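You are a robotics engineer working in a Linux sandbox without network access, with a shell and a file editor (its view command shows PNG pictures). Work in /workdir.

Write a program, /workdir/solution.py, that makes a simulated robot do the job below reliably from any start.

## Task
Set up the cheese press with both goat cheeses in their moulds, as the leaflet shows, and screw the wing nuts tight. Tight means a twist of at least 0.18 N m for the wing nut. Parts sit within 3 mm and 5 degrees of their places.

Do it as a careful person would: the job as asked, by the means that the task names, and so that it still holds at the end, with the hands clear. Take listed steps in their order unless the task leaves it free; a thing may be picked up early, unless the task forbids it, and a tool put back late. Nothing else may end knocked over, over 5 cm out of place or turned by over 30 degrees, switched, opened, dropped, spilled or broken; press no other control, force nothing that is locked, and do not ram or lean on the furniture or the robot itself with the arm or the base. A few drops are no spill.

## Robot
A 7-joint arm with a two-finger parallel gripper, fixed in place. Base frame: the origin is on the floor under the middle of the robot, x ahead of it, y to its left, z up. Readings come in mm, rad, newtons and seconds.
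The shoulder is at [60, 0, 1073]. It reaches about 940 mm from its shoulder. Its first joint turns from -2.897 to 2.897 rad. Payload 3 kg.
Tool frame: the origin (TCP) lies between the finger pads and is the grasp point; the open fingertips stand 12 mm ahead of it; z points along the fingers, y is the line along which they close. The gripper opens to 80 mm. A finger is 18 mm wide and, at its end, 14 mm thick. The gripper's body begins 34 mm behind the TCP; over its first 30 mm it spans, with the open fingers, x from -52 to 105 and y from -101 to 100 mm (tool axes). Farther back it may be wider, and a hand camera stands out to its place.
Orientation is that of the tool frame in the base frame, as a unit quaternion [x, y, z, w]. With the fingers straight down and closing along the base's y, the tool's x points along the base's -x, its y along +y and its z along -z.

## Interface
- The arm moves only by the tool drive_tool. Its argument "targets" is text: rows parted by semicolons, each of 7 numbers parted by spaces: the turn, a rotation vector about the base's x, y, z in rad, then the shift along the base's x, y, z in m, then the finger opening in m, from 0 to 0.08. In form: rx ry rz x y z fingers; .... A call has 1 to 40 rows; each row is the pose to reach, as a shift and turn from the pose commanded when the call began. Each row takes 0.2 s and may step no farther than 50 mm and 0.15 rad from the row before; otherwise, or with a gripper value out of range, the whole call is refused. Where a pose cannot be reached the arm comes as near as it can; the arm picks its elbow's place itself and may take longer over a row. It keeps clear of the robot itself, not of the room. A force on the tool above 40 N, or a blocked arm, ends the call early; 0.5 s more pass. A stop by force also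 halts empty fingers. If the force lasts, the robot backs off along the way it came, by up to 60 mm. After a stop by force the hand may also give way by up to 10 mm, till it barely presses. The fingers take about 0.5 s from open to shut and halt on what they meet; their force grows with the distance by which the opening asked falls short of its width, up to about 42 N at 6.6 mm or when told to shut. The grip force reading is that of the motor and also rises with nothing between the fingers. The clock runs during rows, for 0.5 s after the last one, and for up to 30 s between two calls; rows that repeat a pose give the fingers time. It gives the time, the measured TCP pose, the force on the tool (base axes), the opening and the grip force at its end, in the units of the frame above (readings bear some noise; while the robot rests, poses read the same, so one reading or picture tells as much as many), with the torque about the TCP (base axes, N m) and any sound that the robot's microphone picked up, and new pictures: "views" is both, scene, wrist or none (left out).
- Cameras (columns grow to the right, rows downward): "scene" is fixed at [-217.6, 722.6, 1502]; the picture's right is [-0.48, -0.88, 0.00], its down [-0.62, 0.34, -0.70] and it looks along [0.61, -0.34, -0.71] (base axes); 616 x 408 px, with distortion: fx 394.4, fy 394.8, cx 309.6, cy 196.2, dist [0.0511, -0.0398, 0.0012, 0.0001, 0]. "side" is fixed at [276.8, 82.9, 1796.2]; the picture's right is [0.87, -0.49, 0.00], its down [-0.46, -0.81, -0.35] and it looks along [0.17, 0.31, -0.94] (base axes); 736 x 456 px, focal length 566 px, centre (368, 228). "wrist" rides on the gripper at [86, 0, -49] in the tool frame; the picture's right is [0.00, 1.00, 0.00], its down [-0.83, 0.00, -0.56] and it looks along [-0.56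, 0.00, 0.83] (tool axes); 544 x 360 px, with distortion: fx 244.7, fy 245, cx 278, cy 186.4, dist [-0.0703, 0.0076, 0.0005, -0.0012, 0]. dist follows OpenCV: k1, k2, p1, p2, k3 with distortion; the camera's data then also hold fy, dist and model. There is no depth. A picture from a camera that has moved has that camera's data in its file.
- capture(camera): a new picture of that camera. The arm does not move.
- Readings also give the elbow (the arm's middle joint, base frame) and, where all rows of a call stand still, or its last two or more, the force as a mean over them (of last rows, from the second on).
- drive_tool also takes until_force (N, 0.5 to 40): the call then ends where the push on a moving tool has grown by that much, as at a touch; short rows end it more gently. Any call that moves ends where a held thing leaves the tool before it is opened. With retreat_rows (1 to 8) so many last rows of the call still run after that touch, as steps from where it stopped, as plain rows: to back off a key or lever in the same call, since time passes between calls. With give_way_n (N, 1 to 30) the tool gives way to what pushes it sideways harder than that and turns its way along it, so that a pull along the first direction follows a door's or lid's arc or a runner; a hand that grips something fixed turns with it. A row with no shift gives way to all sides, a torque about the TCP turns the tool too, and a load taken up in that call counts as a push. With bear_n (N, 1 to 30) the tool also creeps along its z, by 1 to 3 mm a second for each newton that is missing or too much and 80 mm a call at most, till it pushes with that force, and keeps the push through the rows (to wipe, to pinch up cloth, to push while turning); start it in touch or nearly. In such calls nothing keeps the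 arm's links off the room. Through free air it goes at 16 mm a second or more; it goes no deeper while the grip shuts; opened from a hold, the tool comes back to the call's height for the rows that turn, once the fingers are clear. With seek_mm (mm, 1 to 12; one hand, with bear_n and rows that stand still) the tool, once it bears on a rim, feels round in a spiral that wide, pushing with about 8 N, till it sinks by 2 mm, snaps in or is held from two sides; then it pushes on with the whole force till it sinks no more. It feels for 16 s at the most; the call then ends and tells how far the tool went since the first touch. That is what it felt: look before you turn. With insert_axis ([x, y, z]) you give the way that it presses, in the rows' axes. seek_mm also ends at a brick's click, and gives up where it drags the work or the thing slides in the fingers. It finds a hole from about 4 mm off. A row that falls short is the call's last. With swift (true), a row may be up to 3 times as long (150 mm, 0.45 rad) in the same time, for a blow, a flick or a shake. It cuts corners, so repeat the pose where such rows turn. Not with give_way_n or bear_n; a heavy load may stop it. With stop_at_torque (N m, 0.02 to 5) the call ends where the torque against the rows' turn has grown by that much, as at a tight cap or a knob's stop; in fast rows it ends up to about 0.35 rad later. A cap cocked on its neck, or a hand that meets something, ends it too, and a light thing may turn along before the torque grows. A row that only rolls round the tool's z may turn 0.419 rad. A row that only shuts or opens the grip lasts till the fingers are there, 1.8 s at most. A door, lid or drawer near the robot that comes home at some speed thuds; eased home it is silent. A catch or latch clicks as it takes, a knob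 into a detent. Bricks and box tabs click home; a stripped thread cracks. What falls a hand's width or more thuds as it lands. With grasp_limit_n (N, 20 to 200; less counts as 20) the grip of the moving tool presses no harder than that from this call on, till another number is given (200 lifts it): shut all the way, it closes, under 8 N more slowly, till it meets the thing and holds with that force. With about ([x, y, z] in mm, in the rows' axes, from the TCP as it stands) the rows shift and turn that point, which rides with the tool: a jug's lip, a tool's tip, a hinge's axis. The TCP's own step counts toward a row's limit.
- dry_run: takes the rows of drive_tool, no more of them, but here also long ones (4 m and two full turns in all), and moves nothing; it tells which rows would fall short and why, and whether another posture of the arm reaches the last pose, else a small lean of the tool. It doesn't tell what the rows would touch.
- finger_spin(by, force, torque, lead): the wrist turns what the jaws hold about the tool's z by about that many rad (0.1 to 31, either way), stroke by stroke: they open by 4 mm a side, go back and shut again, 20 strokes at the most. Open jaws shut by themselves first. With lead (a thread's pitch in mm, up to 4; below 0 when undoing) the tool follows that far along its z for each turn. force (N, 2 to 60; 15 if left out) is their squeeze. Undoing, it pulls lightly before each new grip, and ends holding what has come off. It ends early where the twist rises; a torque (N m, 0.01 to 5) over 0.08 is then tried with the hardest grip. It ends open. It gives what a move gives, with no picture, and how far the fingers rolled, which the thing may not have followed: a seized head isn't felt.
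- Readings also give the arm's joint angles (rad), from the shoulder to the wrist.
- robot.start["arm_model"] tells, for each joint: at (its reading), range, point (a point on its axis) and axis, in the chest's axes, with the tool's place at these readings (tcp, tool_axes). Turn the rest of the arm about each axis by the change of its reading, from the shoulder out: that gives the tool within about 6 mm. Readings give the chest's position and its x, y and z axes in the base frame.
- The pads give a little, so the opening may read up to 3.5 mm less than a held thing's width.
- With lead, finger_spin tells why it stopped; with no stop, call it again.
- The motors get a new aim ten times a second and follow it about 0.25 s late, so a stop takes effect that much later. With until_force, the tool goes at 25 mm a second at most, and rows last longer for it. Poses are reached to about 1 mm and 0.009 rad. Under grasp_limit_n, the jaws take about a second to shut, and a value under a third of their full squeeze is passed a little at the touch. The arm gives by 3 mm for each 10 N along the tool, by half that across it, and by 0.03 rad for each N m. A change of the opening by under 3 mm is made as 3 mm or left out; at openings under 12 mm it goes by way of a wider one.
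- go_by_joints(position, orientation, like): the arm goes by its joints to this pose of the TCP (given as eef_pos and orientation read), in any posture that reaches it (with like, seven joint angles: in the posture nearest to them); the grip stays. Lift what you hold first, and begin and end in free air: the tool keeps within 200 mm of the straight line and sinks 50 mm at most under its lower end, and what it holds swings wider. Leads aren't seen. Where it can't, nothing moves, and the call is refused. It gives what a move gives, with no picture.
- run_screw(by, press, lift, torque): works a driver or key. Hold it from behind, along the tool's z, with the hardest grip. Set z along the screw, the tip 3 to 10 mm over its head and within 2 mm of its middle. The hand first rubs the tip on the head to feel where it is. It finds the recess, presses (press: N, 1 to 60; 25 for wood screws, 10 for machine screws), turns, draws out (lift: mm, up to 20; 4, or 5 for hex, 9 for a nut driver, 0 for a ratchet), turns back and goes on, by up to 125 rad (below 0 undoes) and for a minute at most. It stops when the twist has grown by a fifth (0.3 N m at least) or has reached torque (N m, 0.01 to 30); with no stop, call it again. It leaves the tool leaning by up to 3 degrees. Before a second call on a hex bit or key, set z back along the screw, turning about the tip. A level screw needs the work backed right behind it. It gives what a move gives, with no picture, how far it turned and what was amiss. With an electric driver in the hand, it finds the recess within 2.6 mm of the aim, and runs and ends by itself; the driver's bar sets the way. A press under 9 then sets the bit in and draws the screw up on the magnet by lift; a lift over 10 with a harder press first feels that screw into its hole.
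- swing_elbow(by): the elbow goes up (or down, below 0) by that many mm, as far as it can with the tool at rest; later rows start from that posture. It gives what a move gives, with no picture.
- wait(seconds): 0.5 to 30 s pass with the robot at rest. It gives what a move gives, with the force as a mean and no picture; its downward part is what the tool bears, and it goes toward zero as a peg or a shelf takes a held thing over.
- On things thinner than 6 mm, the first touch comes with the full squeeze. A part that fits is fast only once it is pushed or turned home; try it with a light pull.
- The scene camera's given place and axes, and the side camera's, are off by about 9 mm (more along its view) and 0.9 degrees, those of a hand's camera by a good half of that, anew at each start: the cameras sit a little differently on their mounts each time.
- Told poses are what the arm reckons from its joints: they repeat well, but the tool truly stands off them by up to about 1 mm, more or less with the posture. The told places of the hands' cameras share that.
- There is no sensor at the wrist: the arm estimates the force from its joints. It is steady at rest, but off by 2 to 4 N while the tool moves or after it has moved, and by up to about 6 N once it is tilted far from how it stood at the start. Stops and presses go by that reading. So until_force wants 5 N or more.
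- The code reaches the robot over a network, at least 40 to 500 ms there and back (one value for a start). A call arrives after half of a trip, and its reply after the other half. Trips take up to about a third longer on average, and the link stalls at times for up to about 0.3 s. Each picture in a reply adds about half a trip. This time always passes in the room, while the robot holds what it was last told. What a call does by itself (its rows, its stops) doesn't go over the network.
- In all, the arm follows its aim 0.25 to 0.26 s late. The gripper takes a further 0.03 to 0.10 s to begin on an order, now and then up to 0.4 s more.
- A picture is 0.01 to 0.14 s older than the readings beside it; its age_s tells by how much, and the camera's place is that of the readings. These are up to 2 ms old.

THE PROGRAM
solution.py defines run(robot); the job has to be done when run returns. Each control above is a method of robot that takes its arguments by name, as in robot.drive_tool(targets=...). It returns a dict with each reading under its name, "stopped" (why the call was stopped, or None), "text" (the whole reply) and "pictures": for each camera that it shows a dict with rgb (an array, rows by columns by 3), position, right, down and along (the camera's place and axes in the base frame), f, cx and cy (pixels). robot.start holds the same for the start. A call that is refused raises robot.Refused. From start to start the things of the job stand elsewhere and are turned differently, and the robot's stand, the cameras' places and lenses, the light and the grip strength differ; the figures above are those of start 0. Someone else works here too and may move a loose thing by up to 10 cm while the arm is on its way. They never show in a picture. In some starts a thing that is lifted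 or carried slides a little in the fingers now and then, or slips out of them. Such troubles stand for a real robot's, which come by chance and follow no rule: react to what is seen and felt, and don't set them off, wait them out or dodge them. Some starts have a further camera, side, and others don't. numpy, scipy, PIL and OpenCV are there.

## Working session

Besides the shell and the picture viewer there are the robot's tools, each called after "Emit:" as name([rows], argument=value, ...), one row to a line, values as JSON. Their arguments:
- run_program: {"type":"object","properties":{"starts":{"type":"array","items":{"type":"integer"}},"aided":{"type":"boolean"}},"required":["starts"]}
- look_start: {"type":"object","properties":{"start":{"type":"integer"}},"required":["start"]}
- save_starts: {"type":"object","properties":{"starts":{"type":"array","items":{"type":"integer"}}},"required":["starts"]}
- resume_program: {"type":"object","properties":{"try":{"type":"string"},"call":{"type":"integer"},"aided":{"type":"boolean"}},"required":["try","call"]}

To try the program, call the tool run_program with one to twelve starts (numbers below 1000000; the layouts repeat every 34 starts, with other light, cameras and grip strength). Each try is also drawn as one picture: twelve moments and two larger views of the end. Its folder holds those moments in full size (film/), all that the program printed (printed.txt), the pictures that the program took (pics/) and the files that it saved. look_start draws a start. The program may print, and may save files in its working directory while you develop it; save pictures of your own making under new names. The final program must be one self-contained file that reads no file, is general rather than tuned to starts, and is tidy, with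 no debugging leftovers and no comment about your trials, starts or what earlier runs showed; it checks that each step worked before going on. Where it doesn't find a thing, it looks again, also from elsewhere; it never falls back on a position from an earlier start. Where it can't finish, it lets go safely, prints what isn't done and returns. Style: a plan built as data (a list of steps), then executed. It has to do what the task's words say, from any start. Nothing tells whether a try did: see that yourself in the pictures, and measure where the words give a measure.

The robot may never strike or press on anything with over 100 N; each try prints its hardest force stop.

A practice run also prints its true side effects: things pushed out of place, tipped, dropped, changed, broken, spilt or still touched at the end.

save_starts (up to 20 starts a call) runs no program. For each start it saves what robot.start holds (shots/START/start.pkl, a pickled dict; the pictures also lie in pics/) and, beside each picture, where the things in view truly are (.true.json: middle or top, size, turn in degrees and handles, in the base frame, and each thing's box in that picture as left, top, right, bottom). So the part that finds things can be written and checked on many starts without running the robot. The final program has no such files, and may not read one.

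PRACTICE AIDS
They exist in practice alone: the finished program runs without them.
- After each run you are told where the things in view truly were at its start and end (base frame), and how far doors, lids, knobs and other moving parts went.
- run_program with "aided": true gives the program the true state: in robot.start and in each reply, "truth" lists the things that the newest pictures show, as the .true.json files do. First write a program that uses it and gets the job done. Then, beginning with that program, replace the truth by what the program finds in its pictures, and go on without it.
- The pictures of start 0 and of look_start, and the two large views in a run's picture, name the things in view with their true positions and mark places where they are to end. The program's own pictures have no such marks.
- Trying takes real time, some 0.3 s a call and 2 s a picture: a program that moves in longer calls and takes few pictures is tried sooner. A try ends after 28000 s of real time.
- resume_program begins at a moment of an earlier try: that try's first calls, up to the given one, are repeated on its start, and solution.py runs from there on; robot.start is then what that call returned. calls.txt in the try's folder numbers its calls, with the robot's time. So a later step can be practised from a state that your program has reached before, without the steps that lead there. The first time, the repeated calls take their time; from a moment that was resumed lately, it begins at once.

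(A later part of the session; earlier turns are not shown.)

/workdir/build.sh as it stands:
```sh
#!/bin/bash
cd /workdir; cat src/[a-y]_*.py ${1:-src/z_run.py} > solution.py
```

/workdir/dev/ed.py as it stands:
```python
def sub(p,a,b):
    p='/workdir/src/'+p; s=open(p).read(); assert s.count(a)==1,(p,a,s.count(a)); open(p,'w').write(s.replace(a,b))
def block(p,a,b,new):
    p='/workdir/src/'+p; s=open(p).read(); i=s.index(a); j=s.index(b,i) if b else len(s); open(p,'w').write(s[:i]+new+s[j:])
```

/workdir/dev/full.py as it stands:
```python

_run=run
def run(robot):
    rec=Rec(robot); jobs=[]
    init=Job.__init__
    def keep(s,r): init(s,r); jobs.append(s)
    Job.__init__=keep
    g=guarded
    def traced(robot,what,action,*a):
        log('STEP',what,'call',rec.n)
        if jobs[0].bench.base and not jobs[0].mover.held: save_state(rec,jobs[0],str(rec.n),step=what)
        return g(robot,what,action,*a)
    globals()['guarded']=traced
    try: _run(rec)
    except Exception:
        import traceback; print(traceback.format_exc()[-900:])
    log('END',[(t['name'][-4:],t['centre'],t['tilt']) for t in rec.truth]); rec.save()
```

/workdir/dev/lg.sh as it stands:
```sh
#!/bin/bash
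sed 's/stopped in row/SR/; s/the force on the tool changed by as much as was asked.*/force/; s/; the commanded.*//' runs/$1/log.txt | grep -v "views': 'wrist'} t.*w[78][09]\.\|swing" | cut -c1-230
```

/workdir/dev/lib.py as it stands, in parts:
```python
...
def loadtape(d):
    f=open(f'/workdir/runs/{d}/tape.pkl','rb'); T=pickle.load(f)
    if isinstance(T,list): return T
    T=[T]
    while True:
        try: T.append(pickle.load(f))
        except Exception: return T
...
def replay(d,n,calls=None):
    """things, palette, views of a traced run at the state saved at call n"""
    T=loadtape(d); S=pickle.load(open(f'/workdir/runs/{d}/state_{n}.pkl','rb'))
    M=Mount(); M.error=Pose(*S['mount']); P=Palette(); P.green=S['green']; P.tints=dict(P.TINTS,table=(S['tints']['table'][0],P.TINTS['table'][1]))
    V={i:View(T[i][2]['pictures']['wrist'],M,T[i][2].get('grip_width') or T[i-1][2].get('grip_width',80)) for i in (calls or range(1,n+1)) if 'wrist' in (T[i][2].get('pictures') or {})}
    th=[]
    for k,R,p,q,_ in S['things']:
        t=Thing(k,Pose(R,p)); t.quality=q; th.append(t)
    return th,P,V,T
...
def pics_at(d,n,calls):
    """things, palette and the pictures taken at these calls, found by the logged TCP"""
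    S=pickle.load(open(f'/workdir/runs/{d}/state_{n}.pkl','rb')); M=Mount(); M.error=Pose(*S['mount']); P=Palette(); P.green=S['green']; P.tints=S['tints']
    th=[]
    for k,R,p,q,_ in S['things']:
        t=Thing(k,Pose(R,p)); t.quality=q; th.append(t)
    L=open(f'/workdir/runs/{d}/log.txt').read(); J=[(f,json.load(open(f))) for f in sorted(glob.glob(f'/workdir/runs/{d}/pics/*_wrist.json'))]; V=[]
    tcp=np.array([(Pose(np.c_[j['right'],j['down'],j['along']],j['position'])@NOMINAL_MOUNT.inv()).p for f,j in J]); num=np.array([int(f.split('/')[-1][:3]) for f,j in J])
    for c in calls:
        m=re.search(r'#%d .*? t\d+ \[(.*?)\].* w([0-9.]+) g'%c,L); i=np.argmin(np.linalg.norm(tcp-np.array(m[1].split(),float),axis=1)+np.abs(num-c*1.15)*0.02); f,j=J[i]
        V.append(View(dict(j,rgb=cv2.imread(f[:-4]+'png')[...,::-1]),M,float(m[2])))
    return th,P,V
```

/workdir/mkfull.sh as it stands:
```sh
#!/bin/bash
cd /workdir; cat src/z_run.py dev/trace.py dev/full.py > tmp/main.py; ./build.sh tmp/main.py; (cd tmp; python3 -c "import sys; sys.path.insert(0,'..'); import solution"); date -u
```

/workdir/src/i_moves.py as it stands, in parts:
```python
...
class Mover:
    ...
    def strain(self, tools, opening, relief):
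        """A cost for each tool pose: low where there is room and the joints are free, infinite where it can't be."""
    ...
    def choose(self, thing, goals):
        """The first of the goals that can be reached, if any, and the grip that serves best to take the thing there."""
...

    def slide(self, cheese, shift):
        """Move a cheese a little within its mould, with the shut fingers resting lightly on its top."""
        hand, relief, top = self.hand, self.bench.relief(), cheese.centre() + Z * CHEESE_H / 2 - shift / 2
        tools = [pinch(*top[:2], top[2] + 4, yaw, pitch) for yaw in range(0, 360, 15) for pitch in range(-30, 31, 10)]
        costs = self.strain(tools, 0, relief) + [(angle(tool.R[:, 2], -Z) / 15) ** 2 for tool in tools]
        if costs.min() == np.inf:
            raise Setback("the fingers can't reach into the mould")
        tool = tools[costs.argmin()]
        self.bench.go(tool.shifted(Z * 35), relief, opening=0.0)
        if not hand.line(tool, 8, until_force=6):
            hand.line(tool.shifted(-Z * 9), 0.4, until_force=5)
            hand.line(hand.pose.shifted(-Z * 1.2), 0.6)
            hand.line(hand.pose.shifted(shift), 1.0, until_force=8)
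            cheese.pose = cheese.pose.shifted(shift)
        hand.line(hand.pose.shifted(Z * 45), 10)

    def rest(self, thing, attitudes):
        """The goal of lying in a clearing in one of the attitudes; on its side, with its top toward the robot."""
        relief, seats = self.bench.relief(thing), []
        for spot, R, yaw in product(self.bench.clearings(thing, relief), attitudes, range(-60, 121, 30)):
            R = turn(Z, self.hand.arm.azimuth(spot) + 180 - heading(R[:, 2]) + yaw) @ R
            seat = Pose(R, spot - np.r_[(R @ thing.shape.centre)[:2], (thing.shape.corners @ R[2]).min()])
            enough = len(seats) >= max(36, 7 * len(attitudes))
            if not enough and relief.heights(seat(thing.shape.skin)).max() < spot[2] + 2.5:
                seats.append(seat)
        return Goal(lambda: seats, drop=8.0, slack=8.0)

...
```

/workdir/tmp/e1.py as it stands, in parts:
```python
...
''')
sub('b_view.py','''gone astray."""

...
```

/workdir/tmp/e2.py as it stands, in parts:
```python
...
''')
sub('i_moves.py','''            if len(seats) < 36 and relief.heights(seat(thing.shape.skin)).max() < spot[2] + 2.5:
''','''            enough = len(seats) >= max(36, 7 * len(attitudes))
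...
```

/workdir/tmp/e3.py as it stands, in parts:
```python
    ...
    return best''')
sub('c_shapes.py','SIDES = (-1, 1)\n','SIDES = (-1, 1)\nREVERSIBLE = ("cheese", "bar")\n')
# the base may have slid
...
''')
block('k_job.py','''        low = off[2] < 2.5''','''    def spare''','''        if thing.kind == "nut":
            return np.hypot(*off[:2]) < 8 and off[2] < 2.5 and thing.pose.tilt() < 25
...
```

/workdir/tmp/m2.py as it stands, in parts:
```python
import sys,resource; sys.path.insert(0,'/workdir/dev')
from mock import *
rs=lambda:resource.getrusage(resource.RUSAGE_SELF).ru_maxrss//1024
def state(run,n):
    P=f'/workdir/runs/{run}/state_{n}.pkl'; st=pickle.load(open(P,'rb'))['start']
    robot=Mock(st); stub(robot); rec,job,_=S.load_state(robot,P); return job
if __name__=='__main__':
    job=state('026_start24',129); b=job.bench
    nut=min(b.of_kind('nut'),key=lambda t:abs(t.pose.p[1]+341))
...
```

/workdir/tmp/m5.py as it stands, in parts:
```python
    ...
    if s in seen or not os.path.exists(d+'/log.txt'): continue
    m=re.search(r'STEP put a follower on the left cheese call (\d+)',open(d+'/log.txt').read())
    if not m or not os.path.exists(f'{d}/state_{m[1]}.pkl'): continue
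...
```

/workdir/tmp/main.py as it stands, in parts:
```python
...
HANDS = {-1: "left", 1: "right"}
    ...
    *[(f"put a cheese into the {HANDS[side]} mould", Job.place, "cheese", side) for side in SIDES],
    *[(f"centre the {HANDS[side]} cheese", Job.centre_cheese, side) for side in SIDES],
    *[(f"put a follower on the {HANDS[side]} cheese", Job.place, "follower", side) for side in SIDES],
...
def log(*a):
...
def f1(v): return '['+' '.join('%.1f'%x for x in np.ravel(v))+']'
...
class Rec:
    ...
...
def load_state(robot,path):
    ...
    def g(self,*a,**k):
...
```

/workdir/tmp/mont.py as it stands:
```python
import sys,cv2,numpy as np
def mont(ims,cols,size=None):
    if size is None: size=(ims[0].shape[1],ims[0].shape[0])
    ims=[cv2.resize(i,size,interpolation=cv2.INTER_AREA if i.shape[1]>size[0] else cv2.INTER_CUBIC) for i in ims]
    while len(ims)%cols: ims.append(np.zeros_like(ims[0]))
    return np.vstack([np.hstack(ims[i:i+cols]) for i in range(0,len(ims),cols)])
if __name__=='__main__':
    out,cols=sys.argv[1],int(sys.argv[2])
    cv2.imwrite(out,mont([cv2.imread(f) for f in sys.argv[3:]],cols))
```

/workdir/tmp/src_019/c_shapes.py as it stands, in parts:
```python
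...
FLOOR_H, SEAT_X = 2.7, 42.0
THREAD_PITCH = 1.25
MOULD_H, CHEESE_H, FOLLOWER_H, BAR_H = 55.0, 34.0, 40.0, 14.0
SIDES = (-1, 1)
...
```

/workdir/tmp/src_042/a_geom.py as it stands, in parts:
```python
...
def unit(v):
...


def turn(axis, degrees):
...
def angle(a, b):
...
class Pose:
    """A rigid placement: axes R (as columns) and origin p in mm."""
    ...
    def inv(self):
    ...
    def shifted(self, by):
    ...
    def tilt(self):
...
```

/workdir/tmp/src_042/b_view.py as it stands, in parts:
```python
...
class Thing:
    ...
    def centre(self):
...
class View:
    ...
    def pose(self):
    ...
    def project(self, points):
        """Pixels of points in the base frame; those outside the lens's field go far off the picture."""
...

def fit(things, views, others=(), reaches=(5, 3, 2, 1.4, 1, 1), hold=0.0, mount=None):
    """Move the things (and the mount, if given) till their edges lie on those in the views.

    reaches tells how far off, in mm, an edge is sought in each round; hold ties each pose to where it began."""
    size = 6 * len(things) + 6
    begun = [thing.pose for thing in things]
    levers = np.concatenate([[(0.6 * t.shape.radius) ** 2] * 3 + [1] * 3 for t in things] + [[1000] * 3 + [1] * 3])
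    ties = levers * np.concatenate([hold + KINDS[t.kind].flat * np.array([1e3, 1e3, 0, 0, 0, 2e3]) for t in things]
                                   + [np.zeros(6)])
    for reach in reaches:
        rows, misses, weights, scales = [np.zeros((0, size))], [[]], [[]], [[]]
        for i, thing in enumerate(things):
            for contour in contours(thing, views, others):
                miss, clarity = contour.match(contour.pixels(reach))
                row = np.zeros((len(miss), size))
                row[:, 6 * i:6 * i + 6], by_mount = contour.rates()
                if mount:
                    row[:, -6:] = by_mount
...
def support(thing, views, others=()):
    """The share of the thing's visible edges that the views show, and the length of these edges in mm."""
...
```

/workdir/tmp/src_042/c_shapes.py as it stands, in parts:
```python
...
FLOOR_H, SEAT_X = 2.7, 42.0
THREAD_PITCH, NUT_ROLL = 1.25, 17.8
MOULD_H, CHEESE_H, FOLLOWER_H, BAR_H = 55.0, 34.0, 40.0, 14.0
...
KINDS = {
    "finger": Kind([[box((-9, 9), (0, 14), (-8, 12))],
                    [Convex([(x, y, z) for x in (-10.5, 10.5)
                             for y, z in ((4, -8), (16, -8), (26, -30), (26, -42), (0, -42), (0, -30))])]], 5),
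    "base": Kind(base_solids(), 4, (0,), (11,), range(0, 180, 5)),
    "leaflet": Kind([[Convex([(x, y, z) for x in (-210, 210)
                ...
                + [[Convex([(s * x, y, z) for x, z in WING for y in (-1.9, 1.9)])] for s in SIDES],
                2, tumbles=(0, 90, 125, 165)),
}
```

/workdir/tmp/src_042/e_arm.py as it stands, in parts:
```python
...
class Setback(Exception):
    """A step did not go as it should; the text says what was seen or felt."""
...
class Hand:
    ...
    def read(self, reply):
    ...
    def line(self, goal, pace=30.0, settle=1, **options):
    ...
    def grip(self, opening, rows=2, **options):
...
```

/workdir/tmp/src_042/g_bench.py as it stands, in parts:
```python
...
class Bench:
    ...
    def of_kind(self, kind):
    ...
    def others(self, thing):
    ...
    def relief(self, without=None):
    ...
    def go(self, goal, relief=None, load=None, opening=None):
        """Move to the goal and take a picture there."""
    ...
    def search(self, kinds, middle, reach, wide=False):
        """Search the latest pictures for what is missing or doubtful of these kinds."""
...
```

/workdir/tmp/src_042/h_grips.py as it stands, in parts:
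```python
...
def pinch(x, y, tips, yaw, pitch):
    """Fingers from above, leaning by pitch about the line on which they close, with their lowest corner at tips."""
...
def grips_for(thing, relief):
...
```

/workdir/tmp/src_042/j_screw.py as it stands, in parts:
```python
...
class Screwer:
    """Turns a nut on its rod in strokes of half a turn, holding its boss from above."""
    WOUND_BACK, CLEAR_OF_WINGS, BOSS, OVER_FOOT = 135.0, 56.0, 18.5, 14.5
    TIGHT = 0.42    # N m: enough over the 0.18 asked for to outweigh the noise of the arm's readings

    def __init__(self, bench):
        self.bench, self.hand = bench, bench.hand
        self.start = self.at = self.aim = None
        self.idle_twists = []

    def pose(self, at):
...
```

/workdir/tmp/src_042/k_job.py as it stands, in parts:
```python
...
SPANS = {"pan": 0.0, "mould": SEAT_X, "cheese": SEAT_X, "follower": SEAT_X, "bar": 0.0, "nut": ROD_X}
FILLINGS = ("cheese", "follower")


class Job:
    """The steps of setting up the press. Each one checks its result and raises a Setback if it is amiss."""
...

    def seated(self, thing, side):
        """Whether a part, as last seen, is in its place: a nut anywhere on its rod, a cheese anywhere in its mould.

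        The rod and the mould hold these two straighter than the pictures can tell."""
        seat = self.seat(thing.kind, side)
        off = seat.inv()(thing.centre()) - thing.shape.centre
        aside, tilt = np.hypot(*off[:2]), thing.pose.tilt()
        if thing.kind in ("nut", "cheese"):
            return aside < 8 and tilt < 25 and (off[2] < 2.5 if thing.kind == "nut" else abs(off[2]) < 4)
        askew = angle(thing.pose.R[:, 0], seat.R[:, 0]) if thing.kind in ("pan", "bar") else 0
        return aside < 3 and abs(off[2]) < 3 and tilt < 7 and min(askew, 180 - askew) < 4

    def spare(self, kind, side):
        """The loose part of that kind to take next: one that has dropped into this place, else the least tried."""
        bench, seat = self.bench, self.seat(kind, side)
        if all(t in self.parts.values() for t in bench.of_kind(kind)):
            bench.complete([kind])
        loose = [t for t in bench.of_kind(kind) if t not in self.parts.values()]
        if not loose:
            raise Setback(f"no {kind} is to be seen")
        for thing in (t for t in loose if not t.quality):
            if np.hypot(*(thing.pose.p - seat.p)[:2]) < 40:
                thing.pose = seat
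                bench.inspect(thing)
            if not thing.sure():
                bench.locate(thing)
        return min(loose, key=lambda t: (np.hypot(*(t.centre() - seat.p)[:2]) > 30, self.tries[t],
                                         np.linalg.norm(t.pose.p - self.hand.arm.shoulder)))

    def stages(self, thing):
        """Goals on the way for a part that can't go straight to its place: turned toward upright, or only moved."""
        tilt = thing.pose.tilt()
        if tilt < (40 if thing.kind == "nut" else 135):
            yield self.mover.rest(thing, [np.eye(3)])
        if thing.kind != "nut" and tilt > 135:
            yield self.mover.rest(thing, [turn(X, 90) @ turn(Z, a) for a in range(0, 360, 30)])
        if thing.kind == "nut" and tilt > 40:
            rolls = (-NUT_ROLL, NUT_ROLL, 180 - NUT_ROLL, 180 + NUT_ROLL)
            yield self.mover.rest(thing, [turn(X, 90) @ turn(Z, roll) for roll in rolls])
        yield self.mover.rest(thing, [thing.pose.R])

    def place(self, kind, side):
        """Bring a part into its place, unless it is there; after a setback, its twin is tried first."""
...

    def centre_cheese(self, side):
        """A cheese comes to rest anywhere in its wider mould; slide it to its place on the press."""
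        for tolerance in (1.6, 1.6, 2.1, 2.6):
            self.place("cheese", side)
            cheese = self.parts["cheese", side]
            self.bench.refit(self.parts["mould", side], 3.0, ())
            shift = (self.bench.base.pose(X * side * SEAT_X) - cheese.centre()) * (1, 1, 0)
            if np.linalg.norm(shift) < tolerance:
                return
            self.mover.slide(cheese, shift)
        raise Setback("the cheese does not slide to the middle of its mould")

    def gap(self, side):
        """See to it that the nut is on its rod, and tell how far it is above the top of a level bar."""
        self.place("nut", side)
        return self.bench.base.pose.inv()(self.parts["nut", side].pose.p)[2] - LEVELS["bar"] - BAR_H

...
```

```bash
cd /workdir && cat > tmp/c1.py <<'E'
import sys; sys.path.insert(0,'dev')
from lib import *
ims=[]
for d,n,calls,side in (('042_start149',111,[108,109],1),('042_start145',96,[93,94],1),('042_start143',85,[80,81],-1)):
    T=loadtape(d); S=pickle.load(open(f'runs/{d}/state_{n}.pkl','rb'))
    if d.endswith('143'): n0=79
    calls=[i for i in range(n-6,n+1) if T[i][2].get('pictures') and T[i][2].get('grip_width',0)>75][-2:]
    th,P,V,T=replay(d,n,calls); c=th[S['parts']['cheese',side]] if ('cheese',side) in S['parts'] else min((t for t in th if t.kind=='cheese'),key=lambda t:np.linalg.norm(t.pose.p-th[S['parts']['mould',side]].pose.p))
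    m=th[S['parts']['mould',side]]
    for v in V.values():
        uv=v.project(m.pose(Z*45)); im=cv2.resize(cv2.getRectSubPix(v.rgb[...,::-1].astype(np.uint8).copy(),(130,130),tuple(map(float,uv))),None,fx=2.6,fy=2.6,interpolation=cv2.INTER_CUBIC); ims.append(im)
cv2.imwrite('tmp/a.png',np.vstack([np.hstack(ims[0::2]),np.hstack(ims[1::2])]))
E
python3 tmp/c1.py
```

```text
(no output)
```

View /workdir/tmp/a.png

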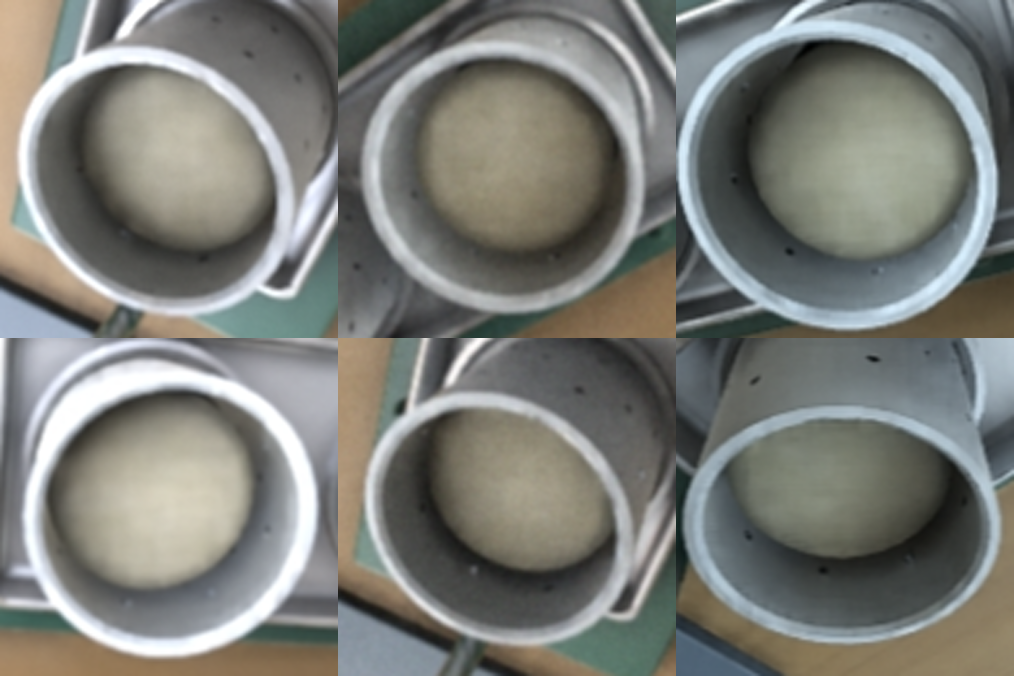

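```bash
cd /workdir && python3 - <<'E'
import sys; sys.path.insert(0,'dev')
from lib import *
T=loadtape('042_start140')
for i in (233,234,235,236):
    print(i,T[i][1]['targets'].split(';')[-1],T[i][2]['eef_pos'],T[i][2]['orientation'],T[i][2]['stopped'], [l for l in T[i][2]['text'].split('\n') if 'sound' in l or 'heard' in l])
E
cat > tmp/end042.txt <<'E'
140 600 -187 598 -86 602 -289 c 600 -229 599 -146 m 600 -231 599 -146
141 587 -76 589 26 586 -178 c 587 -34 587 -118 m 588 -34 587 -118
143 597 -85 603 17 590 -187 c 601 -43 595 -127 m 594 -129 600 -44
144 537 363 464 434 609 292 c 507 393 568 332 m 568 333 507 392
145 594 -94 593 8 594 -196 c 596 -51 596 -135 m 595 -52 596 -136
147 577 70 566 171 588 -32 c 573 110 582 28 m 582 28 572 111
148 378 552 303 621 453 483 c 347 580 409 524 m 410 523 348 581
149 594 -88 599 13 590 -190 c 596 -46 592 -129 m 593 -131 596 -46
150 580 -84 585 18 574 -186 c 581 -42 577 -126 m 578 -126 582 -41
151 512 405 436 473 589 337 c 481 433 544 376 m 480 433 543 377
E
cat > tmp/c2.py <<'E'
import sys; sys.path.insert(0,'dev')
from lib import *
KINDS['cheese'].flat=KINDS['mould'].flat=True
E1=[];E2=[];D=[]
for l in open('tmp/end042.txt'):
    w=l.replace('c','').replace('m','').split(); s=w[0]; a=np.array(w[1:],float).reshape(-1,2); o=a[:3].mean(0); u=unit(a[2]-a[1]); R=np.array([u,[-u[1],u[0]]])
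    tc={int(np.sign((R@(p-o))[0])):R@(p-o) for p in a[3:5]}; tm={int(np.sign((R@(p-o))[0])):R@(p-o) for p in a[5:7]}
    d=f'042_start{s}'; L=open(f'runs/{d}/log.txt').read(); T=loadtape(d)
    for side,step in ((-1,'centre the right cheese'),(1,'put a follower on the left cheese')):
        n=int(re.search(f'STEP {step} call (\\d+)',L)[1]); S=pickle.load(open(f'runs/{d}/state_{n}.pkl','rb'))
        calls=[i for i in range(n-8,n+1) if T[i][2].get('pictures') and T[i][2].get('grip_width',0)>75][-2:]
        th,P,V,T=replay(d,n,calls); V=list(V.values()); base=[t for t in th if t.kind=='base'][0]; c=th[S['parts']['cheese',side]]; m=th[S['parts']['mould',side]]
        B=base.pose.inv(); free=B(c.centre())[:2]; mfree=B(m.centre())[:2]; oth=lambda t:[x for x in th if x is not t]
        m.pose=base.pose@Pose(p=(42*side,0,18.5+float(sys.argv[1]))); fit([m],V,oth(m),(4,3,2,1.4,1,1)); res=[]
        for vs in (V[:1],V[1:],V):
            c.pose=Pose(base.pose.R,m.pose(Z*4.5)); fit([c],vs,oth(c),(4,3,2,1.4,1,1)); res.append(B(c.centre())[:2])
        E1.append(np.r_[res[2]-tc[side],free-tc[side]]); E2.append(np.r_[B(m.centre())[:2]-tm[side],mfree-tm[side]]); D.append(res[0]-res[1])
        if len(sys.argv)>2: print(s,side,'true',(tc[side]-(42*side,0)).round(1),'err',E1[-1].round(1),'views differ',D[-1].round(1),'mould',(tm[side]-(42*side,0)).round(1),E2[-1].round(1),'q%.2f'%support(c,V,oth(c))[0])
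for E in (E1,E2,D): print(np.mean(E,0),np.std(E,0))
E
python3 tmp/c2.py 0 v; python3 tmp/c2.py -1;  python3 tmp/c2.py 1
```

```text
233 0.010968 -0.030080 0.007034 0.000346 -0.000346 -0.028239 0.064393 [589.3, -404.2, 763.7] [-0.208, 0.978, 0.001, 0.014] None []
234 0.000078 0.000959 0.001335 0.000063 -0.000422 -0.007016 0.064393 [589.3, -404.3, 763.2] [-0.208, 0.978, 0.001, 0.014] stopped in row 13: the force on the tool changed by as much as was asked; the commanded pose now lies on the row's line, as far along as the tool got []
235 0.000078 0.000959 0.001335 0.000063 -0.000322 0.000800 0.064393 [589.4, -404.3, 762.7] [-0.208, 0.978, 0.001, 0.014] None []
236 0.000000 0.000000 0.000000 0.000000 0.000000 0.000000 0.000000 [589.4, -404.4, 762.8] [-0.208, 0.978, 0.002, 0.013] stopped in row 1: the force on the tool passed its limit at 40 N (the readings are from after the stop); the commanded pose is now the measured one []
140 -1 true [ 0.7 -0.2] err [-0.8 -1.6 -0.6 -0.8] views differ [-1.1 -0.7] mould [ 0.7 -0.2] [-0.5  0.1 -0.4  0.1] q0.72
140 1 true [-0.3 -0.8] err [ 0.1 -0.3  0.3 -0. ] views differ [ 1.4 -0.4] mould [ 1.7 -0.9] [-0.7  0.1 -0.7  0.1] q0.68
141 -1 true [ 0. -1.] err [ 0.7 -0.6  0.3  0.1] views differ [-0.8 -0.3] mould [-0.  0.] [ 0.3 -0.3  0.2 -0.2] q0.74
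141 1 true [0.  0.3] err [ 1.   0.1  0.6 -0.9] views differ [ 1.5 -0.3] mould [0.  0.3] [ 0.6 -0.9  0.5 -0.9] q0.60
143 -1 true [-0.2  1.7] err [ 0.1  0.9  0.4 -0.7] views differ [-1.1 -1.5] mould [0.9 0.7] [-0.5 -0.  -0.5 -0. ] q0.62
143 1 true [0. 1.] err [-0.  -0.1  1.  -0.3] views differ [1.2 0.8] mould [2.1 0.1] [-0.8  0.4 -0.7  0.4] q0.70
144 -1 true [-0.2  0.7] err [ 1.1 -1.1 -0.7 -0.3] views differ [-1.7  1.2] mould [ 0.5 -0. ] [ 0.1 -0.   0.1 -0.2] q0.52
144 1 true [ 2.1 -0.2] err [-1.2  0.3 -0.8 -0.1] views differ [ 1.4 -0.4] mould [1.4 0.5] [-1.2 -0.9 -1.2 -0.9] q0.54
145 -1 true [-1.   2.5] err [ 0.2 -0.7  0.8 -1.7] views differ [-1.5  1. ] mould [0.  1.5] [ 1.  -0.8  0.9 -0.9] q0.65
145 1 true [-1.   2.1] err [ 0.7 -1.8  0.7 -1.9] views differ [-1.2  0.6] mould [0.  2.1] [ 1.  -0.8  0.8 -0.7] q0.65
147 -1 true [1.5 0.4] err [-0.  -1.6 -0.2 -0.9] views differ [-1.5 -1. ] mould [ 0.4 -0.5] [ 0.3 -0.2  0.3 -0.2] q0.62
147 1 true [-0.   0.5] err [ 0.7 -1.2  0.1 -0.5] views differ [ 2.  -0.2] mould [-0.   0.5] [-0.2 -0.5 -0.2 -0.4] q0.60
148 -1 true [ 0.2 -0.4] err [ 0.1 -0.9  0.4 -0.1] views differ [-1.6 -0.9] mould [0.3 1. ] [ 0.2 -0.1  0.1 -0.2] q0.68
148 1 true [-0.2  0.4] err [ 0.5 -1.8  0.8 -0.3] views differ [ 1.6 -0.8] mould [1.2 0.3] [-0.5 -0.4 -0.4 -0.3] q0.62
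149 -1 true [-0.4 -0.2] err [ 0.5 -1.2 -0.3  0.2] views differ [ 0.1 -0.6] mould [-0.4 -0.2] [ 0.2  0.   0.2 -0. ] q0.73
149 1 true [-1.3 -0.5] err [ 0.4 -0.9  1.  -0.5] views differ [ 0.6 -0.9] mould [0.7 0.6] [ 0.1 -0.1 -1.1 -0.1] q0.75
150 -1 true [-0.  -0.9] err [ 0.3 -1.3  0.4 -0.5] views differ [-1.5 -0.8] mould [-1.1  0. ] [ 0.3 -0.8  0.3 -0.8] q0.75
150 1 true [ 0.1 -0.4] err [0.5 0.9 0.1 0.8] views differ [1.4 1.3] mould [0.  0.6] [0.2 1.  0.2 1. ] q0.60
151 -1 true [-0.   0.1] err [ 0.2 -1.8 -0.  -0.9] views differ [-1.2 -0.4] mould [-0.8 -0.6] [-0.2 -0.2 -0.2 -0.1] q0.71
151 1 true [ 0.9 -0.6] err [-0.3 -0.  -1.7 -0.6] views differ [-3.1  1.9] mould [-0.5 -0.6] [-0.2  0.2  0.   0.1] q0.66
[ 0.244 -0.735  0.132 -0.491] [0.544 0.839 0.665 0.607]
[-0.021 -0.211 -0.097 -0.225] [0.549 0.469 0.558 0.448]
[-0.238 -0.12 ] [1.452 0.899]
[ 0.28  -0.589  0.132 -0.491] [0.402 0.542 0.665 0.607]
[-0.051 -0.148 -0.097 -0.225] [0.541 0.465 0.558 0.448]
[ 0.031 -0.012] [0.606 0.628]
[ 0.375 -1.128  0.132 -0.491] [1.086 1.306 0.665 0.607]
[-0.007 -0.298 -0.097 -0.225] [0.522 0.465 0.558 0.448]
[-0.466 -0.19 ] [2.473 1.437]
```

```bash
cd /workdir && python3 tmp/c2.py -1.5; python3 tmp/c2.py -2; cat tmp/m4.py; cat > tmp/m6.py <<'E'
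from m2 import *
from collections import Counter
job=state('042_start142',271); b=job.bench; mv=job.mover
nut=min(b.of_kind('nut'),key=lambda t:t.pose.p[2]); print(nut.pose.tilt(),nut.centre())
G=S.grips_for(nut,b.relief(nut)); print(Counter((round(g.width),round(S.angle((nut.pose@g.pose).R[:,2],-Z)/10)*10,round(S.angle(g.pose.R[:,1],X)/15)*15%180) for g in G))
for a in (90,110,125,140,155):
    t=time.time(); g,grip=mv.choose(nut,[mv.rest(nut,[turn(X,a),turn(X,a)@turn(Z,180)])]); print(a,g and (grip.width,S.angle((nut.pose@grip.pose).R[:,2],-Z),grip.cost),time.time()-t)
E
cd tmp; python3 m6.py
```

```text
[ 0.307 -0.534  0.132 -0.491] [0.495 0.501 0.665 0.607]
[-0.025 -0.139 -0.097 -0.225] [0.564 0.467 0.558 0.448]
[0.163 0.034] [0.783 0.603]
[ 0.213 -0.419  0.132 -0.491] [0.685 0.494 0.665 0.607]
[ 0.027 -0.166 -0.097 -0.225] [0.597 0.486 0.558 0.448]
[0.284 0.07 ] [1.288 0.679]
# coverage of dropped parts around the finished press
import sys; sys.path.insert(0,'/workdir/tmp')
from m2 import *
np.set_printoptions(precision=0,suppress=True,linewidth=200)
rng=np.random.default_rng(int(sys.argv[1])); kind=sys.argv[2]
import glob,re
res=[]
for trial in range(int(sys.argv[3])):
    d=rng.choice(['026_start22','026_start23','026_start25','026_start26','026_start27','026_start28','026_start30','026_start32','026_start11'])
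    what={'nut':'set a wing nut on the left','follower':'put a follower on the right','cheese':'put a cheese into the right','mould':'stand the right mould'}[kind]
    n=int(re.search('STEP '+what+r'.* call (\d+)',open(f'/workdir/runs/{d}/log.txt').read())[1])
    job=state(d,n); b=job.bench; m=job.mover
    t=[x for x in b.of_kind(kind) if x not in job.parts.values()][0]; rel=b.relief(t)
    while True:
        u,v=rng.uniform(-175,175),rng.uniform(-110,110)
        if kind=='nut': R=turn(Z,rng.uniform(0,360))@[turn(X,90)@turn(Z,17.8),turn(X,90)@turn(Z,-17.8),turn(X,123),np.eye(3)][rng.choice(4,p=(.35,.35,.15,.15))]
        else: R=turn(Z,rng.uniform(0,360))@[np.eye(3),turn(X,112 if kind=='follower' else 90)][rng.choice(2)]
        p=Pose(R,b.base.pose((u,v,0))-R@t.shape.centre); pts=p(t.shape.points); p.p[2]+=rel.shortfall(pts,0); h=p(t.shape.points)[:,2].min()-740
        level=rel.heights(pts)[...,0]
        if h<16 and np.abs(level-740-h).max()<1.5 and np.hypot(max(abs(u)-120,0),max(abs(v)-55,0))<t.shape.radius+15: break
    t.pose=p; out=[]; t0=time.time()
    for _ in range(4):
        g,grip=m.choose(t,S.chain([job.goal(kind,1)],job.stages(t)))
        if g: out.append('final' if g.guides else 'rest'); break
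        c,tool,sh,drag=min(m.shoves(t,b.relief(),b.relief(t)),key=lambda w:w[0],default=[np.inf]*4)
        if c==np.inf: out.append('STUCK'); break
        out.append('drag' if drag else 'push'); t.pose=t.pose.shifted(sh*0.85); t.pose.p[2]+=rel.shortfall(t.pose(t.shape.points),0)
    print(d[4:],'u%.0f v%.0f h%.0f tilt%.0f'%(u,v,h,p.tilt()),*out,'%.0fs'%(time.time()-t0),flush=True)
179.93059911830565 [736.59754622 135.1767904  759.89428306]
Counter({(19, 0, 90): 360, (19, 0, 105): 360, (19, 0, 75): 360, (19, 40, 75): 297, (19, 10, 90): 252, (19, 40, 90): 240, (19, 50, 90): 240, (19, 40, 105): 240, (19, 30, 90): 228, (19, 50, 105): 228, (19, 10, 105): 228, (19, 10, 75): 228, (19, 30, 105): 216, (19, 30, 75): 216, (19, 0, 120): 192, (19, 0, 60): 192, (19, 50, 75): 171, (46, 0, 0): 144, (19, 40, 60): 126, (19, 10, 120): 120, (19, 10, 60): 120, (19, 30, 120): 108, (19, 30, 60): 108, (19, 50, 120): 84, (19, 40, 120): 84, (27, 0, 135): 48, (30, 0, 150): 48, (46, 10, 0): 48, (27, 0, 45): 48, (30, 0, 30): 48, (19, 50, 60): 42, (46, 30, 0): 36, (46, 40, 0): 36, (46, 50, 0): 36, (19, 30, 135): 24, (19, 40, 135): 24, (19, 50, 135): 24, (30, 10, 150): 24, (45, 0, 165): 24, (19, 30, 45): 24, (19, 40, 45): 24, (19, 50, 45): 24, (30, 10, 30): 24, (45, 0, 15): 24, (27, 10, 135): 12, (27, 30, 135): 12, (27, 40, 135): 12, (30, 30, 150): 12, (30, 40, 150): 12, (30, 50, 150): 12, (45, 10, 165): 12, (45, 30, 165): 12, (27, 10, 45): 12, (27, 30, 45): 12, (27, 40, 45): 12, (30, 30, 30): 12, (30, 40, 30): 12, (30, 50, 30): 12, (45, 10, 15): 12, (45, 30, 15): 12, (22, 30, 120): 6, (23, 30, 120): 6, (23, 30, 60): 6, (22, 30, 60): 6})
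90 None 10.169994592666626
110 (np.float64(45.999999377811264), np.float64(25.000000000000004), np.float64(2.6025696330997086)) 8.088229656219482
125 (np.float64(45.999999377811264), np.float64(25.000000000000004), np.float64(2.6025696330997086)) 4.480298280715942
140 (np.float64(45.999999377811264), np.float64(14.999999999999996), np.float64(2.2199684824699712)) 3.888810396194458
155 (np.float64(18.929907948488562), np.float64(0.0), np.float64(1.6989755563551612)) 2.9005661010742188
```

```bash
cd /workdir && python3 - <<'E'
import sys; sys.path.insert(0,'dev')
from ed import *
sub('b_view.py','hold=0.0, mount=None):','hold=0.0, mount=None, level=False):')
sub('b_view.py','''hold ties each pose to where it began."""''','''hold ties each pose to where it began;
    level keeps each thing's tilt as it is."""''')
sub('b_view.py','''    ties = levers * np.concatenate([hold + KINDS[t.kind].flat * np.array([1e3, 1e3, 0, 0, 0, 2e3]) for t in things]
                                   + [np.zeros(6)])
''','''    fixed = [[1, 1, 0, 0, 0, 2] if KINDS[t.kind].flat else [level, level, 0, 0, 0, 0] for t in things]
    ties = levers * np.r_[hold + 1e3 * np.ravel(fixed), np.zeros(6)]
''')
E
sed -e "s/^KINDS\['cheese'\].flat.*/Zs=[]/; s/(4,3,2,1.4,1,1))/(4,3,2,1.4,1,1),hold=float(sys.argv[2]),level=True)/g; s/len(sys.argv)>2/len(sys.argv)>3/; s/^        E1.append/        Zs.append((B(c.pose.p)[2],B(m.pose.p)[2])); E1.append/; s/for E in (E1,E2,D)/for E in (E1,E2,Zs)/" tmp/c2.py > tmp/c3.py; python3 tmp/c3.py 0 0;  python3 tmp/c3.py 0 3
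```

```text
[ 0.267 -0.622  0.132 -0.491] [0.472 0.54  0.665 0.607]
[-0.035 -0.235 -0.097 -0.225] [0.512 0.45  0.558 0.448]
[21.992 18.905] [0.331 0.311]
[ 0.236 -0.6    0.132 -0.491] [0.602 0.536 0.665 0.607]
[-0.032 -0.234 -0.097 -0.225] [0.509 0.454 0.558 0.448]
[22.013 18.906] [0.417 0.294]
```

```bash
cd /workdir && python3 - <<'E'
import sys; sys.path.insert(0,'dev')
from ed import *
block('k_job.py','    def seated(self','    def spare(self','''    def seated(self, thing, side):
        """Whether a part, as last seen, is in its place: a nut anywhere on its rod, a cheese anywhere in its mould.

        The rod and the mould hold these two straighter than the pictures can tell."""
        seat = self.seat(thing.kind, side)
        off = seat.inv()(thing.centre()) - thing.shape.centre
        aside, tilt = np.hypot(*off[:2]), thing.pose.tilt()
        if thing.kind == "nut":
            return aside < 8 and off[2] < 2.5 and tilt < 25
        if thing.kind == "cheese":
            return aside < 9 and abs(off[2]) < 7
        askew = angle(thing.pose.R[:, 0], seat.R[:, 0]) if thing.kind in ("pan", "bar") else 0
        return aside < 3.5 and abs(off[2]) < 3 and tilt < 7 and min(askew, 180 - askew) < 4

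''')
block('k_job.py','    def centre_cheese(','    def gap(','''    def offset(self, kind, side):
        """The shift that would bring a mould or its cheese to the middle of their place, from the latest pictures."""
        bench, thing = self.bench, self.parts[kind, side]
        thing.pose = self.seat(kind, side)
        fit([thing], bench.views, bench.others(thing), (4, 3, 2, 1.4, 1, 1), level=True)
        return (bench.base.pose(X * side * SEAT_X) - thing.pose.p) * (1, 1, 0)

    def centre(self, side):
        """The cheese's fall leaves it and its mould anywhere within their play; slide them to the middle."""
        for leeway in (0, 0, 0.3, 0.3, 0.6, 1.0):
            self.place("cheese", side)
            shifts = {kind: self.offset(kind, side) for kind in OFF_CENTRE}
            amiss = [kind for kind, shift in shifts.items() if np.linalg.norm(shift) > OFF_CENTRE[kind] + leeway]
            if not amiss:
                return
            self.mover.slide(self.parts[amiss[0], side], shifts[amiss[0]])
        raise Setback(f"the {amiss[0]} does not slide to the middle of its place")

''')
sub('k_job.py','''FILLINGS = ("cheese", "follower")
''','''FILLINGS = ("cheese", "follower")
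OFF_CENTRE = {"mould": 1.1, "cheese": 1.6}    # what passes; the follower's play comes on top of the mould's offset
''')
sub('k_job.py','''        yield self.mover.rest(thing, [thing.pose.R])
''','''        if thing.kind == "nut" and tilt > 150:
            yield self.mover.rest(thing, [turn(X, NUT_SLUMP), turn(X, NUT_SLUMP) @ turn(Z, 180)])
        yield self.mover.rest(thing, [thing.pose.R])
''')
sub('c_shapes.py','THREAD_PITCH, NUT_ROLL = 1.25, 17.8','''THREAD_PITCH = 1.25
NUT_ROLL, NUT_SLUMP = 17.8, 125.0    # how a nut lies: rolled onto one wing tip, or tilted onto both''')
sub('c_shapes.py','tumbles=(0, 90, 125, 165)','tumbles=(0, 90, NUT_SLUMP, 165)')
sub('z_run.py','''(f"centre the {HANDS[side]} cheese", Job.centre_cheese, side)''','''(f"centre the {HANDS[side]} mould and its cheese", Job.centre, side)''')
sub('j_screw.py','135.0, 56.0, 18.5, 14.5','135.0, 56.0, 18.5, 15.2')
block('i_moves.py','    def slide(','    def rest(','''    def slide(self, thing, shift):
        """Move a seated mould or cheese a little, with the fingertips resting lightly on its rim or its top."""
        hand, relief = self.hand, self.bench.relief()
        height, opening = (MOULD_H, 40.0) if thing.kind == "mould" else (CHEESE_H, 0.0)
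        x, y, top = thing.pose(Z * height) - shift / 2
        tools = [pinch(x, y, top + 4, yaw, pitch) for yaw in range(0, 360, 15) for pitch in range(-30, 31, 10)]
        costs = self.strain(tools, opening, relief) + [(angle(tool.R[:, 2], -Z) / 12) ** 2 for tool in tools]
        if costs.min() == np.inf:
            raise Setback(f"the fingers can't reach the top of the {thing.kind}")
        tool = tools[costs.argmin()]
        self.bench.go(tool.shifted(Z * 35), relief, opening=opening)
        if not hand.line(tool, 8, until_force=6):
            hand.line(tool.shifted(-Z * 9), 0.4, until_force=5)
            hand.line(hand.pose.shifted(-Z * 1.2), 0.4)
            hand.line(hand.pose.shifted(shift), 1.0, until_force=8)
        hand.line(hand.pose.shifted(Z * 45), 10)

''')
E
awk 'length>120' src/*.py
cat > dev/exp_drag.py <<'E'

def run(robot):
    rec,job,S=load_state(robot,'/workdir/runs/042_start143/state_85.pkl'); bench,hand=job.bench,job.hand
    def measure(tag):
        job.place('cheese',1); out=[-bench.base.pose.R.T@job.offset(k,1) for k in OFF_CENTRE]
        c=job.parts['cheese',1].centre(); B=bench.base.pose.inv()
        tr=[f1(min((x['centre'] for x in rec.truth if x['name']==n),key=lambda p:np.linalg.norm(p-c))[:2]) for n in('cheese mould','fresh goat cheese','whey pan')]
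        print(tag,'mould',f1(out[0][:2]),'cheese',f1(out[1][:2]),'truth',*tr); return out
    try:
        off=measure('start')
        for kind,extra in (('mould',(0,0)),('mould',(-1.5,0)),('mould',(0,1.5)),('mould',(0,-1.5)),('mould',(0,0)),('cheese',(0,0))):
            ask=np.r_[extra,0]-off[kind=='cheese']; job.mover.slide(job.parts[kind,1],bench.base.pose.R@ask)
            off=measure(kind+f1(ask[:2]))
    except Exception:
        import traceback; print(traceback.format_exc()[-900:])
    rec.save()
E
cat src/z_run.py dev/trace.py dev/exp_drag.py > tmp/main.py; ./build.sh tmp/main.py
```

```text
(no output)
```

Emit:
resume_program(try="042_start143", call=85, aided=true)

```text
start 143: the program ran to its end; ended at 437 s after 64 calls; force stops 0; side effects: none; picture: runs/043_start143/film.png
truly, at the start (base frame, mm): cheese press base middle [597.0, -85.0, 802.0], turned -94.0 degrees; whey pan middle [533.0, 202.0, 757.0], turned 79.0 degrees; cheese mould middle [657.0, 302.0, 775.0], turned 82.0 degrees; fresh goat cheese middle [618.0, -332.0, 765.0], turned -101.0 degrees; wooden follower middle [724.0, -224.0, 765.0], turned -94.0 degrees; cheese mould middle [658.0, 127.0, 775.0], turned 124.0 degrees; fresh goat cheese middle [754.0, -382.0, 763.0], turned -9.0 degrees; wooden follower middle [629.0, -422.0, 768.0], turned -141.0 degrees; pressure bar middle [736.0, 205.0, 763.0], turned -90.0 degrees; wing nut middle [713.0, -290.0, 760.0], turned -90.0 degrees; wing nut middle [753.0, -297.0, 750.0], turned -82.0 degrees; mould board middle [641.0, 205.0, 748.0], turned -90.0 degrees
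truly, at the end (base frame, mm): cheese press base middle [597.0, -85.0, 802.0], turned -94.0 degrees; whey pan middle [598.0, -86.0, 764.0], turned 86.0 degrees; cheese mould middle [594.0, -127.0, 786.0], turned 120.0 degrees; fresh goat cheese middle [602.0, -43.0, 780.0], turned -166.0 degrees; wooden follower middle [724.0, -224.0, 765.0], turned -94.0 degrees; cheese mould middle [601.0, -44.0, 786.0], turned 120.0 degrees; fresh goat cheese middle [594.0, -127.0, 780.0], turned -87.0 degrees; wooden follower middle [629.0, -422.0, 768.0], turned -141.0 degrees; pressure bar middle [736.0, 205.0, 763.0], turned -90.0 degrees; wing nut middle [713.0, -290.0, 760.0], turned -90.0 degrees; wing nut middle [753.0, -297.0, 750.0], turned -82.0 degrees; curd board middle [631.0, -335.0, 744.0], turned -90.0 degrees; cheese press leaflet middle [890.0, -63.0, 873.0], turned -88.0 degrees; mould board middle [641.0, 205.0, 748.0], turned -90.0 degrees
start mould [1.6 0.5] cheese [3.1 1.6] truth [595.0 -129.0] [596.0 -130.0] [598.0 -86.0]
mould[-1.6 -0.5] mould [0.6 0.6] cheese [2.2 1.6] truth [595.0 -128.0] [596.0 -129.0] [598.0 -86.0]
mould[-2.1 -0.6] mould [-0.3 -0.2] cheese [1.2 0.8] truth [594.0 -127.0] [595.0 -128.0] [598.0 -86.0]
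mould[0.3 1.7] mould [0.0 0.4] cheese [1.5 1.5] truth [595.0 -127.0] [596.0 -128.0] [598.0 -86.0]
mould[-0.0 -1.9] mould [0.5 -0.9] cheese [2.0 -0.0] truth [593.0 -127.0] [594.0 -129.0] [597.0 -86.0]
mould[-0.5 0.9] mould [0.2 -0.3] cheese [1.6 0.6] truth [594.0 -127.0] [595.0 -128.0] [598.0 -86.0]
cheese[-1.6 -0.6] mould [0.1 -0.2] cheese [0.6 -0.6] truth [594.0 -127.0] [594.0 -127.0] [598.0 -86.0]
```

```bash
cd /workdir && grep -A2 "until_force': 5}" runs/043_start143/log.txt | sed 's/stopped in row/SR/; s/the force on.*//' | cut -c1-120 | head -12; python3 - <<'E'
import sys; sys.path.insert(0,'dev')
from ed import *
sub('i_moves.py','''        height, opening = (MOULD_H, 40.0) if thing.kind == "mould" else (CHEESE_H, 0.0)
''','''        height, opening, give = (MOULD_H, 40.0, 0.5) if thing.kind == "mould" else (CHEESE_H, 0.0, 0.0)
''')
sub('i_moves.py','hand.line(hand.pose.shifted(shift), 1.0, until_force=8)','hand.line(hand.pose.shifted(shift + give * unit(shift)), 1.0, until_force=8)')
E
echo '{"142":["042",271,1]}' > tmp/resume.json; ./mkrest.sh
```

```text
 238 #94 drive 23 {'until_force': 5} t289 [594.5 -129.0 826.2] F[-0.6 -1.2 1.3] M0.18 w39.8 g0.0 q3 0.02 q7 -1.01 SR 15:
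 241 #95 drive 5  t291 [594.6 -129.0 826.2] F[-0.3 -1.3 3.1] M0.17 w39.8 g0.0 q3 0.02 q7 -1.01 
 243 #96 drive 3 {'until_force': 8} t292 [594.7 -127.7 826.1] F[1.1 -2.3 3.6] M0.12 w39.8 g0.1 q3 0.02 q7 -1.01 
--
 268 #106 drive 23 {'until_force': 5} t318 [594.7 -128.3 826.5] F[-2.1 0.6 1.0] M0.03 w39.8 g0.0 q3 -0.01 q7 -1.03 SR 17
 271 #107 drive 5  t320 [594.4 -128.7 826.4] F[-1.8 0.6 2.5] M0.09 w39.8 g0.1 q3 -0.01 q7 -1.03 
 273 #108 drive 4 {'until_force': 8} t322 [594.1 -127.0 826.3] F[-0.8 -1.0 4.6] M0.08 w39.9 g0.7 q3 -0.01 q7 -1.03 
--
 296 #116 drive 24 {'until_force': 5} t345 [592.7 -126.6 826.2] F[-1.4 -0.1 0.2] M0.25 w39.8 g0.0 q3 0.21 q7 -0.89 SR 17
 299 #117 drive 5  t346 [592.7 -126.6 826.2] F[-1.6 -0.1 2.0] M0.25 w39.8 g0.0 q3 0.21 q7 -0.89 
 301 #118 drive 3 {'until_force': 8} t348 [593.7 -126.8 826.3] F[-2.1 1.0 2.0] M0.19 w39.8 g0.0 q3 0.21 q7 -0.89 
--
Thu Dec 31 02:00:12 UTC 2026
```

Emit:
resume_program(try="042_start142", call=271, aided=true)

```text
start 142: the program ran to its end; ended at 1050 s after 35 calls; force stops 0; side effects: none; picture: runs/044_start142/film.png
truly, at the start (base frame, mm): cheese press base middle [586.0, 325.0, 802.0], turned -44.0 degrees; whey pan middle [287.0, 506.0, 756.0], turned 174.0 degrees; cheese mould middle [350.0, 667.0, 775.0], turned 58.0 degrees; fresh goat cheese middle [767.0, 194.0, 765.0], turned 38.0 degrees; wooden follower middle [930.0, 166.0, 766.0], turned 56.0 degrees; cheese mould middle [519.0, 502.0, 775.0], turned -31.0 degrees; fresh goat cheese middle [768.0, 89.0, 765.0], turned -45.0 degrees; wooden follower middle [868.0, 120.0, 768.0], turned -17.0 degrees; pressure bar middle [482.0, 630.0, 763.0], turned -45.0 degrees; wing nut middle [801.0, 298.0, 757.0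], turned 124.0 degrees; wing nut middle [722.0, 257.0, 750.0], turned -146.0 degrees; curd board middle [789.0, 174.0, 744.0], turned -45.0 degrees
truly, at the end (base frame, mm): cheese press base middle [586.0, 325.0, 802.0], turned -44.0 degrees; whey pan middle [586.0, 326.0, 764.0], turned -44.0 degrees; cheese mould middle [617.0, 297.0, 786.0], turned -21.0 degrees; fresh goat cheese middle [616.0, 295.0, 780.0], turned 1.0 degrees; wooden follower middle [616.0, 297.0, 817.0], turned -14.0 degrees; cheese mould middle [557.0, 354.0, 786.0], turned -155.0 degrees; fresh goat cheese middle [556.0, 354.0, 780.0], turned -62.0 degrees; wooden follower middle [557.0, 354.0, 817.0], turned 162.0 degrees; pressure bar middle [586.0, 324.0, 844.0], turned 136.0 degrees; wing nut middle [513.0, 396.0, 871.0], turned 62.0 degrees; wing nut middle [659.0, 254.0, 870.0], turned 14.0 degrees; curd board middle [798.0, 163.0, 744.0], turned -45.0 degrees; cheese press leaflet middle [750.0, 573.0, 873.0], turned -47.0 degrees; mould board middle [414.0, 563.0, 748.0], turned -45.0 degrees
```

```bash
cd /workdir && dev/lg.sh 044_start142 | grep -v '^ *[0-9]* #' | cut -c1-150
```

```text
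 836 STEP set a wing nut on the right rod call 271
 846 INSPECT nut True q0.83 [737.4 134.8 760.0] d[0.7 -0.5 0.1] r[0.5 -0.0 2.3] tilt 180 roll -0 err[0.4 0.8 -0.0] tilt 179.5/180
 861 CHOOSE nut rest w46 o66 c2.6  lean 25
 874 REFIT nut q0.85 d[-0.1 0.1 -0.3] r[-0.2 -0.1 -0.1] err[0.3 0.9 -0.3] tilt 179.7/180
 897 EXAM q0.83 d[0.5 0.2 -1.0] r[-0.3 -0.2 -0.3]
 903 LETGO gap 4.5 lean 31
 918 INSPECT nut True q0.79 [757.2 120.3 757.0] d[-1.0 8.6 -6.0] r[-37.3 -6.0 -1.0] tilt 91 roll -18 err[0.2 0.3 -0.0] tilt 91.0/90
 920 CHOOSE nut final w45 o65 c4.9  lean 0
 925 REFIT nut q0.84 d[-0.3 -0.1 0.1] r[-0.0 0.5 0.4] err[0.0 0.2 -0.0] tilt 91.2/90
 945 EXAM q0.79 d[0.2 0.2 -0.1] r[0.5 1.1 -0.7]
 945 REFIT base None d[0.0 0.0 0.0] r[0.0 0.0 0.0] err[0.1 -0.5 0.0] tilt 0.1/0
 954 LETGO gap -1.1 lean 90
 959 REFIT nut None d[0.0 0.0 0.0] r[0.0 0.0 0.0] err[0.1 -0.8 1.0] tilt 0.1/0
 967 REFIT base q0.66 d[-0.2 0.6 0.0] r[0.0 0.0 -0.1] err[-0.0 0.1 0.0] tilt 0.1/0
 969 INSPECT nut True q0.80 [658.8 253.4 869.3] d[-0.4 0.3 -1.7] r[0.8 -0.2 178.2] tilt 0 roll -0 err[-0.2 -0.6 -0.7] tilt 0.5/0
 969 SEATED nut 1 True q0.80 [0.1 -0.1 -1.7] tilt 0.5
 969 END [('base', [586.0, 325.0, 802.0], 0), (' pan', [586.0, 326.0, 764.0], 0), ('ould', [617.0, 297.0, 786.0], 0), ('eese', [616.0, 295.0, 780.0], 
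 969 RSS 205
```

```bash
cd /workdir && ./mkfull.sh; rm -rf tmp/src_045; cp -r src tmp/src_045
```

```text
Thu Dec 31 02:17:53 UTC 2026
```

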